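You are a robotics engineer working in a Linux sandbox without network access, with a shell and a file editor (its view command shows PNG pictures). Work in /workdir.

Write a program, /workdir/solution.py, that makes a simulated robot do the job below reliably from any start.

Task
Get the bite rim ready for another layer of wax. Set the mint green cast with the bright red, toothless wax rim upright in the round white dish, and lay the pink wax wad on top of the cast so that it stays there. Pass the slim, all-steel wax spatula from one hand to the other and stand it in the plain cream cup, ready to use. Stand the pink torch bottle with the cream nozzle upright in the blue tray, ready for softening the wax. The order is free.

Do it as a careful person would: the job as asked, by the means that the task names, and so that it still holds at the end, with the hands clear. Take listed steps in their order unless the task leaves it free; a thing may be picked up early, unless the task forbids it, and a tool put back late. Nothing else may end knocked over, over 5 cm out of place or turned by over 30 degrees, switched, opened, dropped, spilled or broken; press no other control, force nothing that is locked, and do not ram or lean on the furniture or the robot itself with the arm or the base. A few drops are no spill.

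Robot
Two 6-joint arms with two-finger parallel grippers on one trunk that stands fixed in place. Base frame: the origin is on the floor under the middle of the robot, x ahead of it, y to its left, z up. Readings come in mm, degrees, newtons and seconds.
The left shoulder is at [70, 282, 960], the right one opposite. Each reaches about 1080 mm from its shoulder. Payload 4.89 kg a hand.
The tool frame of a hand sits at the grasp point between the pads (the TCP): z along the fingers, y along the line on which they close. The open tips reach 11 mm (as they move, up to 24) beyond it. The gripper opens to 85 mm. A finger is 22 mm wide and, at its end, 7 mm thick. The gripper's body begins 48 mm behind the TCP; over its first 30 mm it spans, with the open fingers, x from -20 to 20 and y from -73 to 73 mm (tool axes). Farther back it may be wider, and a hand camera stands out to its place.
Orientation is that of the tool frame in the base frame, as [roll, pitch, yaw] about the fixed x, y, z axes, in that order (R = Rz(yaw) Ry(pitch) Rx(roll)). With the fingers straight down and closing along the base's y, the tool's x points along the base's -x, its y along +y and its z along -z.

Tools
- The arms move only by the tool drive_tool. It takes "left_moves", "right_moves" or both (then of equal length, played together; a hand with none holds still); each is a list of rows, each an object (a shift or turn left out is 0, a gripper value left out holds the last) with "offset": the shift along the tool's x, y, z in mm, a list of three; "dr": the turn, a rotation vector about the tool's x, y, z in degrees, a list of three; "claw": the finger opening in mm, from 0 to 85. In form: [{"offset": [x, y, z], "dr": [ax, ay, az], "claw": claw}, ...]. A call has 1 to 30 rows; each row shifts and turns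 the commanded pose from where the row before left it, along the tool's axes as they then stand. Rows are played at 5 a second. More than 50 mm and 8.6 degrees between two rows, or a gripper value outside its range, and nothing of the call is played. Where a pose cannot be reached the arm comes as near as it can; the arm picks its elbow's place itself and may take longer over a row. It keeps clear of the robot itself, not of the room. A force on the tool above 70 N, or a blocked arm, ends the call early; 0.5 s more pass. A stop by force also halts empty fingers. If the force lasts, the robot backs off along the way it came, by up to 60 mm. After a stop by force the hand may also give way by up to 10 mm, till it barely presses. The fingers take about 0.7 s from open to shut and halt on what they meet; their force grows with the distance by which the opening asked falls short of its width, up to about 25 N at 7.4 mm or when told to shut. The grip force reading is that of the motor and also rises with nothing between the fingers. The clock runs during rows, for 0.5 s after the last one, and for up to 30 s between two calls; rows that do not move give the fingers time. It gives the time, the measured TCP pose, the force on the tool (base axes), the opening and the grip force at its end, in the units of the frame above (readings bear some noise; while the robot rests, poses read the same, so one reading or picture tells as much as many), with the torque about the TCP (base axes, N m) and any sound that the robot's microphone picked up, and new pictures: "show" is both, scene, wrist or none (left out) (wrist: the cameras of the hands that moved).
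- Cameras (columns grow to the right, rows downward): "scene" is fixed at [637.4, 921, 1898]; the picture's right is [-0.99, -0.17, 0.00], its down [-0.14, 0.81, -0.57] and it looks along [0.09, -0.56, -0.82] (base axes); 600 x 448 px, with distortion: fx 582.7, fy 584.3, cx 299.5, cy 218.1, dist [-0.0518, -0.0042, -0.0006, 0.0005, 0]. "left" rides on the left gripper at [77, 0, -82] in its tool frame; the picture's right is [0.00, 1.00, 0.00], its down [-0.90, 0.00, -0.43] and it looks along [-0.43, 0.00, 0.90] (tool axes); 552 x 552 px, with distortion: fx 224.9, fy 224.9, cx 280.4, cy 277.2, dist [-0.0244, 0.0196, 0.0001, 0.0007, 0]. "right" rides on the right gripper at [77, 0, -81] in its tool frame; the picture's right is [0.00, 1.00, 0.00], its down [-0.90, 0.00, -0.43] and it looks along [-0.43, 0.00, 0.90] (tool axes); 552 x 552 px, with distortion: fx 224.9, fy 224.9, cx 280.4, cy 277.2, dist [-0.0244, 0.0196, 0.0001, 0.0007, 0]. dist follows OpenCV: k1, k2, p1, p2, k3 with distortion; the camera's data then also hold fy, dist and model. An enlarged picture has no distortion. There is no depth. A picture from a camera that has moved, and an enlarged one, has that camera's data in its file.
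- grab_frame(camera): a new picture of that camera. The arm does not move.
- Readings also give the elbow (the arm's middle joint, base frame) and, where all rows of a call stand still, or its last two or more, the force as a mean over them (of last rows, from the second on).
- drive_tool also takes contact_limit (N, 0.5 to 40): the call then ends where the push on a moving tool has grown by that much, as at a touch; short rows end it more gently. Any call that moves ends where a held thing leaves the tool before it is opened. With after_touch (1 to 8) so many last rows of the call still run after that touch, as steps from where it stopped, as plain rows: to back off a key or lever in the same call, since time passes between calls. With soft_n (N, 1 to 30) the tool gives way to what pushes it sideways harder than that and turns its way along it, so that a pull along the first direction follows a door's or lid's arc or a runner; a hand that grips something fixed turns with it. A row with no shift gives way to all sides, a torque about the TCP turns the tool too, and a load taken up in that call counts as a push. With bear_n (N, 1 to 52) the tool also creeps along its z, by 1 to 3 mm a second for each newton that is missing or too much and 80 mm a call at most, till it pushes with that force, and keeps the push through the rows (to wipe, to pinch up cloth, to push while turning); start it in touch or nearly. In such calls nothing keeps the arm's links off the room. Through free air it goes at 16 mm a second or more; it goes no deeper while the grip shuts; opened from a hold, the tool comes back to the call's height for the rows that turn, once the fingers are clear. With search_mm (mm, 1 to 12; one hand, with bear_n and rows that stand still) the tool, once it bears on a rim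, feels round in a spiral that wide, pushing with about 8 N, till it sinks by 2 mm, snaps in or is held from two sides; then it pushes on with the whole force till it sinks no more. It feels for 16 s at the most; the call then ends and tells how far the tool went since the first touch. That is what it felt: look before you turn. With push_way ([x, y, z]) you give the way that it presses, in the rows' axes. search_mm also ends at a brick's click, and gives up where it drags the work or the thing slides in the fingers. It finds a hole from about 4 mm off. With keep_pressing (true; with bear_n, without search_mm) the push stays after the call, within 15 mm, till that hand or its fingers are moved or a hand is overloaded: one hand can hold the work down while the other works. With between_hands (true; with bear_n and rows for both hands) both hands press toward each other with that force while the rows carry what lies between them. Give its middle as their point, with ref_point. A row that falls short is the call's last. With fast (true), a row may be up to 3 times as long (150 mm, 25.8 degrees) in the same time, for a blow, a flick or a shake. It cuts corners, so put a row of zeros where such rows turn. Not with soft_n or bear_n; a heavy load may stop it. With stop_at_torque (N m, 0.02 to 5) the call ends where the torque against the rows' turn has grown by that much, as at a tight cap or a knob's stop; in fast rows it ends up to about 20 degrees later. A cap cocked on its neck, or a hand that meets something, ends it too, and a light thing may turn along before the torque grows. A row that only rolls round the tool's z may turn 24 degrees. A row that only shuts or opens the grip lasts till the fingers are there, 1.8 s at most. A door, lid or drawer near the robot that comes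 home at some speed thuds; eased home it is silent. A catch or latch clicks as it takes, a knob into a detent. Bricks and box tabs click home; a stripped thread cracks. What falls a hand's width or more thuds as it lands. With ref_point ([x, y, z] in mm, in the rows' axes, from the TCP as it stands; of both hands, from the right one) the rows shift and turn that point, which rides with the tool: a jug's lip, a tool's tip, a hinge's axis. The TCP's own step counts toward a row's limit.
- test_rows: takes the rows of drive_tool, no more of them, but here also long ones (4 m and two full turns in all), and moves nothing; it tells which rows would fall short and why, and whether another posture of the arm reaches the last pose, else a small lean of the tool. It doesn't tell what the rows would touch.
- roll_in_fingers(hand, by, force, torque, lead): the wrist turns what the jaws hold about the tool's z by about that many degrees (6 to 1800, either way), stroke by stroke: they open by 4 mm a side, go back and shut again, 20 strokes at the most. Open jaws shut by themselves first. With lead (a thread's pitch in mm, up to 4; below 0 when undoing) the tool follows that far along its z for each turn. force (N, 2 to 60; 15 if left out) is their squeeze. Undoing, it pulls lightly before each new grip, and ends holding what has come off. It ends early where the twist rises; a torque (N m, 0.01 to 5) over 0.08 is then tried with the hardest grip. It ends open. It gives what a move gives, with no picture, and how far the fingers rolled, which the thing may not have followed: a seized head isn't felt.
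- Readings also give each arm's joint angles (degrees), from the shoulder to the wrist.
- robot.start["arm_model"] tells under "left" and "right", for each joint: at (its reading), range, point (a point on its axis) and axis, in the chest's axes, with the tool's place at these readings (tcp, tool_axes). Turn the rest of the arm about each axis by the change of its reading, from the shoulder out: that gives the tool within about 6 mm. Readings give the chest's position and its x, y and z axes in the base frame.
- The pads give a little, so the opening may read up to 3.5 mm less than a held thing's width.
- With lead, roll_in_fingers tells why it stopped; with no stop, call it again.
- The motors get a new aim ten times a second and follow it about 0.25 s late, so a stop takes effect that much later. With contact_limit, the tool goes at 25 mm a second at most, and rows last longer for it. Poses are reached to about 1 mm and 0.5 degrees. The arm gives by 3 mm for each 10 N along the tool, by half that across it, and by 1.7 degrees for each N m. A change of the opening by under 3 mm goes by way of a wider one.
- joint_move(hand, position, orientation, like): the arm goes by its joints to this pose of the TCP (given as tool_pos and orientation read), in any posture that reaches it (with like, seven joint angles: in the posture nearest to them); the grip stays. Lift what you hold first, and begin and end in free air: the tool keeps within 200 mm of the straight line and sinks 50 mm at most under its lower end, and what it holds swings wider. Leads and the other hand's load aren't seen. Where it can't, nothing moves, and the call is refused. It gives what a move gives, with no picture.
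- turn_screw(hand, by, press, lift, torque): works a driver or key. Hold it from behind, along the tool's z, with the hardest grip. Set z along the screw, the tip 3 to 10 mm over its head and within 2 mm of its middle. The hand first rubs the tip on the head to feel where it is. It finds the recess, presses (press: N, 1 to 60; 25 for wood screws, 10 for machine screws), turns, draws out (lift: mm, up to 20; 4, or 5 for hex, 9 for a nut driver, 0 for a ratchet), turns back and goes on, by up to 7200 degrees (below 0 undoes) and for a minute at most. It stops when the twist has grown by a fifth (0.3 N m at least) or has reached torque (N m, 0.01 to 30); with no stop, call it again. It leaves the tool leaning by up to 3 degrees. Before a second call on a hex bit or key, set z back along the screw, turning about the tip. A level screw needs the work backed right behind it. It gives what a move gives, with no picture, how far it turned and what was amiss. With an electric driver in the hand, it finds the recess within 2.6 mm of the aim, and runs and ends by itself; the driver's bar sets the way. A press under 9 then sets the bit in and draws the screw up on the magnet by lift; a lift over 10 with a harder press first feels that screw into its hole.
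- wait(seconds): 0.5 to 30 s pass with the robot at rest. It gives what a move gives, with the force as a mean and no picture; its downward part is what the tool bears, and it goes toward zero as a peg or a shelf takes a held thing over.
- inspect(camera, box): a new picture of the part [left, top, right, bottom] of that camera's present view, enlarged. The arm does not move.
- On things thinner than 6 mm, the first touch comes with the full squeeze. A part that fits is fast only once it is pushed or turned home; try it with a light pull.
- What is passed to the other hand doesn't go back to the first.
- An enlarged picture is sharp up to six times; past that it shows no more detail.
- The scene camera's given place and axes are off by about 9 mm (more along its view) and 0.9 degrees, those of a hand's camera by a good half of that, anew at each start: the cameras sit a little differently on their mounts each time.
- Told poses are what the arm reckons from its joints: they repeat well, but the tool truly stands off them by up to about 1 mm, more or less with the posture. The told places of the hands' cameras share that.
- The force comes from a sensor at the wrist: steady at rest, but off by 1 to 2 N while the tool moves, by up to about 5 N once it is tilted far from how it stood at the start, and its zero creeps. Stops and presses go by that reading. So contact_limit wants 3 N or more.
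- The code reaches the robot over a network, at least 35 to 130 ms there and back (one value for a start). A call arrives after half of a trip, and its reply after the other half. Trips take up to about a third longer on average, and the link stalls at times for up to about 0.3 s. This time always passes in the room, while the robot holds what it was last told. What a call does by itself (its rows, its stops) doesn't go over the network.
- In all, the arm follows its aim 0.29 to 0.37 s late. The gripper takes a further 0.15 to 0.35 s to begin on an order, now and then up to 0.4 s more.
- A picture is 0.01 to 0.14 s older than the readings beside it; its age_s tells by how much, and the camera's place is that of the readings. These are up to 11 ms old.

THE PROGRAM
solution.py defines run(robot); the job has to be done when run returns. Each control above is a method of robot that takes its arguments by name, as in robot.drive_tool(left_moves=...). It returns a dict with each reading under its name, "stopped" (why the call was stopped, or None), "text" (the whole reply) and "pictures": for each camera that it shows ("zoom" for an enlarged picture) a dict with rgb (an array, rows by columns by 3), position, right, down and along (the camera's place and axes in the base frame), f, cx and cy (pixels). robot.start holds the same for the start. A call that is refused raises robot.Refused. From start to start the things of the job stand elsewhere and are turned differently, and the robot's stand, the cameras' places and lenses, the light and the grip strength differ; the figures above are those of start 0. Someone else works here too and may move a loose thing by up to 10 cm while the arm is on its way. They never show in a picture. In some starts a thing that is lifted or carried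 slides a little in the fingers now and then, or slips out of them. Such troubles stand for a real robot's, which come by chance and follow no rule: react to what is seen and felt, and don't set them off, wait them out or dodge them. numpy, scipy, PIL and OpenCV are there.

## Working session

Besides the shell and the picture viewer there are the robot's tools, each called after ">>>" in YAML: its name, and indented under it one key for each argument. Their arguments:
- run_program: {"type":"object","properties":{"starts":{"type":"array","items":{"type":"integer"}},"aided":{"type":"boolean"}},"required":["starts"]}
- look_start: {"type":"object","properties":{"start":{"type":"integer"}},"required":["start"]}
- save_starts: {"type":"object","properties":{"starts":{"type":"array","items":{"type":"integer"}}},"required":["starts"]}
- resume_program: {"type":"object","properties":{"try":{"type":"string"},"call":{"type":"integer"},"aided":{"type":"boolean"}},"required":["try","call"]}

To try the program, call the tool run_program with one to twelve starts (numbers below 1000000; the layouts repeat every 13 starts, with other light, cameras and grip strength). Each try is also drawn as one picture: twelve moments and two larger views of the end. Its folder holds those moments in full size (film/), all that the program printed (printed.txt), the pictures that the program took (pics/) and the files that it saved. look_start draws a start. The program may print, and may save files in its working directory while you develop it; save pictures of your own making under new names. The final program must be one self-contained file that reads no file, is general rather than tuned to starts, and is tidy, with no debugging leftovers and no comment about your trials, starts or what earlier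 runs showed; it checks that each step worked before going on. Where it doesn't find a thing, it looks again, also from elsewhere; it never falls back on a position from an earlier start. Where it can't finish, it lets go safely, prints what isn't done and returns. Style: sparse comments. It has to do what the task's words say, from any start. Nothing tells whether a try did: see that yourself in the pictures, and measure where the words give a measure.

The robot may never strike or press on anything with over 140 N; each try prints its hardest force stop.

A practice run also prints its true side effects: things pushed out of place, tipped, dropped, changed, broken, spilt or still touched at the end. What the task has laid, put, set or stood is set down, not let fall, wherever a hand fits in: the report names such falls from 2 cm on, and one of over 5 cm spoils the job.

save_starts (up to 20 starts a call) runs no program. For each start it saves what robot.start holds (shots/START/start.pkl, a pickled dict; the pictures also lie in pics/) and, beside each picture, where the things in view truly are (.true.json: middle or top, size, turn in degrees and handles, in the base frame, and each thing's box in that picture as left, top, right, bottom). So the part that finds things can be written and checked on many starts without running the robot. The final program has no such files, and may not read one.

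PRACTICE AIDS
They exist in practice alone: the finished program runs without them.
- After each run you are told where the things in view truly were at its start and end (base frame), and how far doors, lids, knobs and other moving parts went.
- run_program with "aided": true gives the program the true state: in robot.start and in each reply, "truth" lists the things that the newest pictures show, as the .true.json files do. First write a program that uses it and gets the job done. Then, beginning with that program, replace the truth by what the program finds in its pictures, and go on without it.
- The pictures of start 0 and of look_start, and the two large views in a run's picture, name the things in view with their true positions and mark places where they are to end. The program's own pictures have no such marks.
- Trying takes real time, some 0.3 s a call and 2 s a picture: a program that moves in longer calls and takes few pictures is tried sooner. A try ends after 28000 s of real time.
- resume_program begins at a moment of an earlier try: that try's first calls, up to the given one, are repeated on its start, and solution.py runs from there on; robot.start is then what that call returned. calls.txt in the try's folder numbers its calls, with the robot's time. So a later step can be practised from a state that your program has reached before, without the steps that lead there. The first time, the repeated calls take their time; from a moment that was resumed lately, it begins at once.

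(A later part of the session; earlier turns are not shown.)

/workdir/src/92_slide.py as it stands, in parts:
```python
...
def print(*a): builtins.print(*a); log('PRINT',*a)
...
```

```bash
cd /workdir && sed -n 900,1365p solution.py
```

```text
            if score >= SURE[name]:
                self.bench.places[name] = np.r_[place[:2], self.bench.floor(name, place), place[3]]
                return True
        return False

    def search(self, names):
        """Looks over both halves of the worktop, from one side after another; returns what was not found."""
        best = dict.fromkeys(names, NOTHING)
        for turn in (0, -55, 40):
            for hand in self.bench.hands:
                wanted = [name for name in names if best[name][1] < (SURE[name] if turn else CERTAIN)]
                spot = np.r_[self.bench.origin + [-50, 50 + 200 * hand.sign], TOP]
                if not wanted:
                    break
                try:
                    self.look_down(hand, spot, 400, turn * hand.sign)
                except Trouble:
                    continue
                view = self.view(hand, spot, 250)
                for name in wanted:
                    sighting = self.best_sighting(name, hand, view, spot, 260)
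                    best[name] = max(best[name], sighting, key=lambda pair: pair[1])
                    if best[name][1] >= SURE[name]:
                        self.bench.places[name] = best[name][0]
        return [name for name in names if best[name][1] < SURE[name]]

    def slide_of_load(self, hand):
        """Measures how far the load has slid down in the fingers, and allows for it from now on."""
        load, place = hand.load, hand.load_place
        if load.name == "spatula":
            return 0.0
        view = self.view(hand, place - [0, 0, 20, 0], 45, SIZE[load.name][3] + 20, load_hides=False)
        if view is None:
            return np.inf
        painter = Painter(view, load.name, place - [0, 0, 10, 0])
        seen = min((settle(painter.misfit, place - [0, 0, drop, 0], [[0, 0, -8, 0]])
                    for drop in range(0, SIZE[load.name][3] // 2, 25)), key=painter.misfit)
        slide = place[2] - seen[2]
        if slide > 5:
            shift = [0, 0, -min(slide, place[2] - TOP)] @ attitude(hand.pose)
            hand.load = load._replace(foot=load.foot + shift, spheres=load.spheres + np.append(shift, 0))
        return slide if painter.score(seen) > 0.4 else np.inf

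    def swing_of_load(self, hand):
        """Measures how far the load has swung about the line between the pads, and allows for it from now on."""
        load, pose, axes = hand.load, hand.pose, attitude(hand.pose)
        pads = np.array([0, 0, tip_reach(hand.opening) - 16])

        def moved(points, slide, swing):
            return pads + Rotation.from_euler("y", swing, degrees=True).apply(points - slide * axes[2] - pads)

        def misfit(x):
            return painter.misfit(np.r_[pose[:3] + axes @ moved(load.foot, *x), pose[3]], x[1])

        view = self.view(hand, hand.load_place, 90, SIZE[load.name][3], load_hides=False)
        if view is None:
            return 0.0
        painter = Painter(view, load.name, hand.load_place, margin=65)
        fits = [settle(misfit, np.array([0, start]), [[6, 0], [0, 6]]) for start in (0, -25, 25)]
        slide, swing = min(fits, key=misfit)
        if abs(swing) < 15:  # it rights itself from such a lean
            return 0.0
        spheres = np.column_stack([moved(load.spheres[:, :3], slide, swing), load.spheres[:, 3]])
        hand.load = load._replace(foot=moved(load.foot, slide, swing), spheres=spheres)
        return swing

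    def cup_filled(self, hand):
        cup = self.bench.places["cup"]
        view = self.view(hand, cup + [0, 0, 80, 0], 45, 30)
        looks_in = view and view.eye[2] - cup[2] - SIZE["cup"][3] > np.linalg.norm(view.eye[:2] - cup[:2])
        return bool(looks_in) and filled(view, cup) > 0.08


# ---------------------------------------------------------------- the job

HOVER, NEAR = 90, 38
STICK_OUT, SLOPE = 132, 40
# How far the hand goes past a home, so that its camera sees it beside the load.
PEEK = {"tray": 10, "dish": 30, "cast": 50, "cup": 0}
# How far above its seat a load crosses the rim, and how far above it a first touch may come.
CROSS = {"tray": 49, "dish": 40, "cast": 40, "cup": 125}
EARLY = {"tray": 15, "dish": 8, "cast": 17, "cup": 45}
# How far inside its home's outline a thing's middle lies once it is in place.
INSIDE = {"tray": 22, "dish": 34, "cast": 16}
Grasp = namedtuple("Grasp", "hand pose opening load")


def rod_load(held_at, length, hang):
    """The spatula, held at that length from its foot; it hangs plumb when the hand is tilted by hang."""
    down = attitude([0, 0, 0, 0, hang, 0]).T @ [0, 0, -1]
    foot = held_at + length * down
    centres = foot - np.outer(np.linspace(3, ROD - 3, 14), down)
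    return Load("spatula", foot, hang, np.column_stack([centres, np.full(14, 3.0)]), 5)


def solid_load(name, place, pose, width):
    half_x, half_y, radius, height = SIZE[name]
    ball = min(15, height / 2)
    ring = outline(half_x, half_y, radius - ball)[::2]
    centres = [(x, y, z) for z in np.linspace(ball, height - ball, int(np.ceil(height / 32))) for x, y in ring]
    axes, foot = attitude(pose), place[:3] - pose[:3]
    spheres = np.column_stack([(turned(centres, place[3]) + foot) @ axes, np.full(len(centres), ball)])
    return Load(name, foot @ axes, place[3] - pose[3], spheres, width)


def yaws_like(yaw, period):
    return np.arange(yaw % period - 360, 230, period)


def grasps(hand, name, place):
    """The ways to take a thing, each with a price."""
    def grasp(yaw, tilt, height, depth, width, opening):
        point = place[:3] + [0, 0, height + 9 * abs(np.sin(np.radians(tilt)))]
        pose = pose_with(point, [yaw, tilt, 0], [0, 0, tip_reach(width) - depth])
        return Grasp(hand, pose, opening, solid_load(name, place, pose, width))

    def pinch(yaw, tilt, lean, length):
        corner = np.array([9 * np.sign(tilt), 0, tip_reach(6) - 3])
        pose = pose_with(place[:3] + [0, 0, 3] + (length - ROD / 2) * heading(yaw), [yaw, tilt, lean], corner)
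        return Grasp(hand, pose, 36, rod_load(corner, length, 90 + tilt))

    if name == "torch":
        return [(0.2 * abs(yaw + 30 * hand.sign), grasp(yaw, 50, 61, 16, 50, 85)) for yaw in range(-100, 101, 10)]
    if name == "cast":
        return [(0.3 * abs(yaw) + abs(tilt), grasp(yaw, tilt, 18, 9, width, 85))
                for turn, width in ((0, 62), (90, 58)) for yaw in yaws_like(place[3] + turn, 180)
                for tilt in (0, 10, 20, 30)]
    if name == "wad":
        return [(price + 0.2 * abs(yaw) + 3 * abs(tilt), grasp(yaw, tilt, 11, 5, width, width + room))
                for turn, width, price in ((0, 25, 0), (20, 25, 90), (-20, 25, 90), (90, 38, 160))
                for yaw in yaws_like(place[3] + turn, 180) for tilt in (0, 10, 20, -10) for room in (25, 14)]
    # The right hand leaves the longer end for the left hand; the left one leaves it for the cup.
    length, tilts = (65, (0, 10, 20)) if hand.side == "right" else (108, (-22, -12, 0, 10))
    return [(0.1 * abs(yaw + 60 * hand.sign) + 6 * abs(lean) + abs(tilt - tilts[0]), pinch(yaw, tilt, lean, length))
            for yaw in yaws_like(place[3], 180) for lean in (0, 3, -3, 6, -6, 10, -10, 15, -15) for tilt in tilts]


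def carried_along(pose, old, new, symmetry):
    """The pose that stands to the new place as the given one does to the old."""
    turn = wrap(new[3] - old[3], symmetry) if symmetry else 0
    return np.r_[new[:3] + turned(pose[:3] - old[:3], turn), pose[3] + turn, pose[4:]]


class Job:
    def __init__(self, robot):
        readings = dict(robot.start)
        self.left, self.right = Hand(robot, readings, "left"), Hand(robot, readings, "right")
        self.bench = Bench((self.left, self.right))
        self.eyes = Eyes(robot, self.bench)
        self.places = self.bench.places
        self.passed, self.done = False, set()

    def holder(self):
        return next((hand for hand in self.bench.hands if hand.load), None)

    def nearest_hand(self, name):
        return self.left if self.places[name][1] > self.bench.origin[1] else self.right

    def set_down_way(self, hand, load, angles):
        """The poses for setting the load down on its home (look, above, down), and their cost."""
        home = HOMES[load.name]
        place = self.places[home]
        seat = place[:3] + turned(SEAT[home], place[3])
        ways = []
        for yaw in yaws_like(place[3] - load.turn, 180) if home == "cast" else range(-180, 181, 10):
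            price = 0.3 * abs(yaw - angles[0])
            if home == "cup":
                slant = -15 if load.turn else 15
                down = pose_with(seat + slant / 3 * heading(yaw), [yaw, load.turn + slant, 0], load.foot)
                plumb = pose_with(seat + [0, 0, CROSS[home]], [yaw, load.turn, 0], load.foot)
                ways.append((price, [plumb, plumb, down]))
            else:
                down = pose_with(seat, [yaw, angles[1], 0], load.foot)
            above = raised(down, CROSS[home])
            ways.append((price + 60 * (home == "cup"), [shifted(above, PEEK[home] * heading(yaw)), above, down]))
        skip = ("arm", "load", "table", load.name) + {"tray": (), "cast": ("cast", "dish")}.get(home, (home,))
        return cheapest(ways, lambda way: self.bench.risk(hand, [*way, backed(way[2], HOVER)], load.width + 10, skip))

    def choose_grasp(self, name):
        def surcharge(grasp):
            risk = self.bench.risk(grasp.hand, [backed(grasp.pose, HOVER), grasp.pose, raised(grasp.pose, 25)],
                                   grasp.opening, ("arm", "table", name))
            if risk == np.inf or name == "spatula" and not self.passed:
                return risk
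            return risk + self.set_down_way(grasp.hand, grasp.load, grasp.pose[3:])[1]

        hands = self.bench.hands if name != "spatula" else [self.left if self.passed else self.right]
        middle = (self.places[name][1] + self.places[HOMES[name]][1]) / 2
        grasp, _ = cheapest([(price - 0.2 * hand.sign * middle, grasp) for hand in hands
                             for price, grasp in grasps(hand, name, self.places[name])], surcharge)
        if grasp is None:
            raise Trouble(f"no hand can take the {name} where it is")
        return grasp

    def look_again(self, name, hand, poses, leeway=15):
        """Finds the thing anew and corrects the poses by it."""
        old = self.places[name]
        if not self.eyes.locate(name, hand):
            raise Trouble(f"the {name} is not in sight")
        corrected = [carried_along(pose, old, self.places[name], SYMMETRY[name]) for pose in poses]
        if np.abs(corrected[0] - poses[0]).max() > leeway:
            raise Elsewhere(f"the {name} is not where it was last seen")
        return corrected

    def check_load(self, hand, leeway=8):
        if self.eyes.slide_of_load(hand) > leeway:
            raise Trouble(f"the {hand.load.name} does not sit in the fingers as it was taken")

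    def pick(self, name):
        hand, pose, opening, load = self.choose_grasp(name)
        self.bench.park(self.bench.other(hand))
        self.bench.move(hand, backed(pose, HOVER), opening)
        pose, = self.look_again(name, hand, [pose])
        hand.go(backed(pose, HOVER - 15), backed(pose, NEAR), step=15)
        if name == "torch":  # its distance is judged better from farther off
            self.look_again(name, hand, [pose], leeway=25)
        else:
            pose, = self.look_again(name, hand, [pose])
        hand.go(backed(pose, NEAR - 4))
        if hand.feel(backed(pose, 6 if name == "spatula" else 0)):
            raise Trouble(f"the fingers met something on their way to the {name}")
        if name == "spatula":
            hand.grip(18)
            if not hand.feel(raised(pose, -5), step=1.2, limit=3):
                raise Trouble("there is no worktop under the spatula")
            hand.go(raised(hand.pose, -0.2 * abs(pose[5])))
        hand.grip(0)
        if not hand.holds(load.width):
            raise Trouble(f"the fingers missed the {name}")
        hand.load = load
        hand.go(raised(hand.pose, 22), step=8)
        self.check_load(hand)

    def release(self, hand, floor):
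        """Opens the fingers on a load that stands, and draws the hand back."""
        name, place = hand.load.name, hand.load_place
        self.places[name] = np.r_[place[:2], floor, place[3]]
        hand.let_go({"torch": 30, "spatula": 25}.get(name, 10))
        hand.go(backed(hand.pose, 35), step=10)
        hand.go(backed(hand.pose, HOVER - 35), claw=85)

    def carry(self, hand, goal):
        """Brings the load to the goal, and makes sure of it each time before it crosses something."""
        poses = between([hand.pose, *self.bench.route(hand, goal), goal], 24, 7.5)
        over = self.bench.room_under(poses[:, :3] + attitude(poses) @ hand.load.foot) < hand.load.width / 2
        entries = np.flatnonzero(over[1:] & ~over[:-1]) + 1
        leeways = {entry - 2: 8 for entry in entries if entry > 2}
        if hand.load.name == "torch":  # it can slide so far down that its foot would push a rim along
            leeways.update({entry + 1: 20 for entry in entries if entry + 2 < len(poses)})
        leeways[len(poses) - 1] = 25
        stops = sorted(leeways)
        for start, stop in zip([0, *stops], stops):
            hand.go(*poses[start + 1:stop + 1])
            self.check_load(hand, leeways[stop])

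    def hover(self, hand):
        """Brings the load right above its home; returns the pose that sets it down."""
        name, home = hand.load.name, HOMES[hand.load.name]
        self.bench.park(self.bench.other(hand))
        for _ in range(3):
            way, _ = self.set_down_way(hand, hand.load, hand.pose[3:])
            if way is None:
                break
            foot = hand.load.foot
            self.carry(hand, way[0])
            slide = attitude(hand.pose)[2] @ (foot - hand.load.foot)
            with contextlib.suppress(Elsewhere):
                above, down = (raised(pose, slide) for pose in self.look_again(home, hand, way[1:]))
                hand.go(above, step=15)
                return down
        raise Trouble(f"the {hand.side} hand cannot bring the {name} to the {home}")

    def put(self, hand):
        name, home = hand.load.name, HOMES[hand.load.name]
        down = self.hover(hand)
        above = hand.pose
        floor = self.places[home][2] + SEAT[home][2]
        if not (hand.feel(raised(down, 12)) or hand.feel(raised(down, -12), step=2, limit=3)):
            hand.go(above, step=15)
            raise Trouble(f"there is no {home} under the {name}")
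        if hand.load_place[2] - floor > EARLY[home]:
            self.eyes.slide_of_load(hand)
        if hand.load_place[2] - floor > EARLY[home]:
            hand.go(above, step=15)
            raise Trouble(f"the {name} caught on the {home}")
        if name == "wad":
            hand.go(raised(hand.pose, 1))
        self.release(hand, floor)

    def pass_spatula(self):
        giver, taker = self.right, self.left
        options = []
        for x, y, z in itertools.product(range(-200, 1, 40), range(-200, 201, 40), (25, 40, 60, 90)):
            foot = np.r_[self.bench.origin + [x, y], TOP + z]
            poses = (pose_with(foot, [90, giver.load.turn - 90 + SLOPE, 0], giver.load.foot),
                     pose_with(foot, [0, 0, SLOPE - 90], [0, 0, STICK_OUT]))
            options.append((0.15 * np.linalg.norm((poses[0] - giver.pose)[:2]) + 0.5 * abs(x + 100) + 2 * z, poses))
        poses, _ = cheapest(options, lambda poses: (
            self.bench.risk(giver, [poses[0], backed(poses[0], 60)], None, ("arm",))
            + self.bench.risk(taker, [backed(poses[1], HOVER), poses[1]], 40, ("arm",))))
        if poses is None:
            raise Trouble("there is no room to pass the spatula")
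        self.bench.park(taker)
        self.bench.move(giver, poses[0])
        self.bench.move(taker, backed(poses[1], HOVER), 40)
        if taker.feel(poses[1]):
            raise Trouble("the left hand met something on its way to the spatula")
        taker.grip(0)
        if not taker.holds(giver.load.width):
            raise Trouble("the left hand missed the spatula")
        giver.let_go(25)
        self.passed = True
        taker.load = rod_load(np.zeros(3), STICK_OUT, 0)
        giver.go(backed(giver.pose, 60), step=15)

    def lay_aside(self, hand):
        """Sets the load down where it hangs if it is plumb and that spot is free, else on the nearest free spot."""
        self.eyes.slide_of_load(hand)
        by_neck = hand.load.name == "torch" and hand.opening < 40
        swing = self.eyes.swing_of_load(hand) if by_neck else 0
        load, here = hand.load, hand.load_place
        half_x, _, radius, _ = SIZE[load.name]
        free = self.bench.room_under(here) > half_x + radius and on_worktop(here, self.bench.origin, 15)
        if load.name == "spatula":
            tilt = load.turn - 90 if load.turn else 65
        elif swing or not free:
            tilt = min(hand.pose[4] + swing, 69)
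        else:
            self.set_down_here(hand)
            return
        spots = Grid(here, 240, 40.0).places().reshape(-1, 2)
        downs = [(np.linalg.norm(spot - here[:2]) + abs(turn),
                  pose_with([*spot, TOP + 2], [hand.pose[3] + turn, tilt, 0], load.foot))
                 for spot in spots[on_worktop(spots, self.bench.origin, 60)] for turn in (0, -45, 45)]
        down, _ = cheapest(downs, lambda down: self.bench.risk(
            hand, [raised(down, 30), down, backed(down, HOVER)], load.width + 30, ("table",)))
        if down is None:
            raise Trouble(f"there is no free spot for the {load.name}")
        self.bench.move(hand, raised(down, 30))
        self.set_down_here(hand)

    def set_down_here(self, hand):
        name = hand.load.name
        hand.feel(raised(hand.pose, TOP - 20 - hand.load_place[2]), step=3, limit=3)
        middle = in_base(hand.pose, hand.load.spheres).mean(0)
        self.release(hand, self.bench.floor(name, middle))
        self.places[name][:2] = middle[:2]

    def clear_hands(self):
        """Notes where a load was lost, and draws empty hands back from the worktop."""
        for hand in self.bench.hands:
            if hand.load and not hand.holds(hand.load.width):
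                middle = in_base(hand.pose, hand.load.spheres).mean(0)
                self.places[hand.load.name] = np.r_[middle[:2], self.bench.floor(hand.load.name, middle), 0]
                hand.load = None
            if not hand.load and hand.pose[2] < 940:
                with contextlib.suppress(Trouble):
                    hand.grip(max(hand.opening + 10, 36))
                    hand.go(backed(hand.pose, 55), step=20)

    def empty_hands(self):
        """Sets a load down on a free spot, else on whatever lies under it."""
        self.clear_hands()
        for way in (self.lay_aside, self.set_down_here):
            if self.holder():
                try:
                    way(self.holder())
                except Trouble:
                    self.clear_hands()

    def find(self, name, hand=None):
        """Finds the thing from where the hands are, else from above its last place, else by a search."""
        if name in self.places:
            if self.eyes.locate(name, hand or self.nearest_hand(name)):
                return
            hand = self.nearest_hand(name)
            with contextlib.suppress(Trouble):
                self.eyes.look_down(hand, self.places[name], 280, 0)
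                if self.eyes.locate(name, hand):
                    return
        if self.eyes.search([name]):
            raise Trouble(f"the {name} is not to be found")

    def in_place(self, name, hand):
        """Whether the pictures show the thing at its home."""
        home = HOMES[name]
        self.find(home, hand)
        if name != "spatula":
            self.find(name, hand)
            return self.bench.depth_in(home, self.places[name]) > INSIDE[home]
        if self.bench.depth_in(home, self.places[name]) > 0:
            for yaw in (None, -60, 30):
                if yaw is not None:
                    hand = self.left
                    self.eyes.look_down(hand, self.places[home] + [0, 0, 95, 0], 230, yaw)
                if self.eyes.cup_filled(hand):
                    return True
        self.find(name, hand)
        return False

    def still_in_place(self, name):
        """Looks at the thing and its home from above."""
        hand = self.nearest_hand(name)
        shift, yaw = {"torch": ([-110, 0, 70], 0), "spatula": ([0, 0, 95], -60)}.get(name, (0, 0))
        with contextlib.suppress(Trouble):
            self.eyes.look_down(hand, self.places[name][:3] + shift, 240, yaw)
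        with contextlib.suppress(Trouble):
            return self.in_place(name, hand)
        return False

    def attempt(self, name, look_first):
        """One attempt to bring the thing to its home; returns whether it is there."""
        if look_first and self.in_place(name, None):
            return True
        self.pick(name)
        if name == "spatula" and not self.passed:
            self.pass_spatula()
        hand = self.holder()
        self.put(hand)
        return self.in_place(name, hand)

    def finish(self, name):
        for count in range(8):
            try:
                if self.attempt(name, count > 0 or not {name, HOMES[name]} <= set(self.places)):
                    self.done.add(name)
                    return
            except Trouble as trouble:
                print(f"{name}: {trouble}")
                self.empty_hands()
                if self.holder():
                    raise

    def work(self):
        """Takes every step, then looks it all over and makes good what is amiss."""
        self.eyes.find_bench()
        self.eyes.search(list(SIZE))
        for _ in range(3):
            for name in HOMES:
                if name not in self.done and (name != "wad" or "cast" in self.done):
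                    self.finish(name)
            self.done = {name for name in HOMES if name in self.done and self.still_in_place(name)}
            if self.done == set(HOMES):
                return

    def withdraw(self):
        self.empty_hands()
        for hand in sorted(self.bench.hands, key=lambda hand: hand.pose[2]):
            with contextlib.suppress(Trouble):
                self.bench.park(hand)


def run(robot):
    job = Job(robot)
    try:
        job.work()
    except Trouble as trouble:
        print(trouble)
    finally:
        if job.bench.origin is not None:
            job.withdraw()
    for name, home in HOMES.items():
        if name not in job.done:
            print(f"Not done: bringing the {name} to the {home}.")
    if not job.passed:
        print("Not done: passing the spatula from hand to hand.")
```

View /workdir/runs/024_start941650/film/10_205s.png

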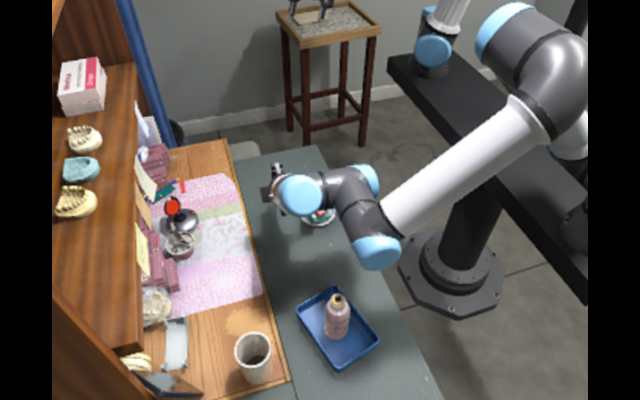

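```bash
cd /workdir && python3 -c "
print(sorted(n%13 for n in [623403,14870,95126,152943,238514,361207,449862,530779,674331,756098,868425,941650]))
import random
random.seed(20251224)
out=[]
for lay in range(13):
    n=random.randrange(2000,76000)*13+lay
    out.append(n)
print(out)
"; ls runs | sed 's/.*start//' | sort -n | uniq | tr '\n' ' '
```

```text
[1, 2, 2, 3, 5, 5, 8, 8, 10, 11, 11, 12]
[322764, 226149, 463179, 777260, 339902, 170786, 87626, 386666, 373251, 957862, 577093, 110069, 977287]
0 1 2 3 4 5 6 7 8 9 10 11 12 20 21 22 23 24 25 26 27 28 29 30 31 32 33 34 35 36 38 39 40 41 42 43 44 45 46 47 48 49 50 51 52 53 54 55 56 57 58 59 60 61 62 63 64 65 66 69 70 72 74 75 1000 1001 1002 1003 1004 1005 1006 1007 1008 1009 1010 1011 14870 73019 95126 152943 184552 238514 290871 336204 361207 417733 449862 508166 530779 623390 623403 674331 701458 756098 799921 845017 868425 912684 941650 987305 
```

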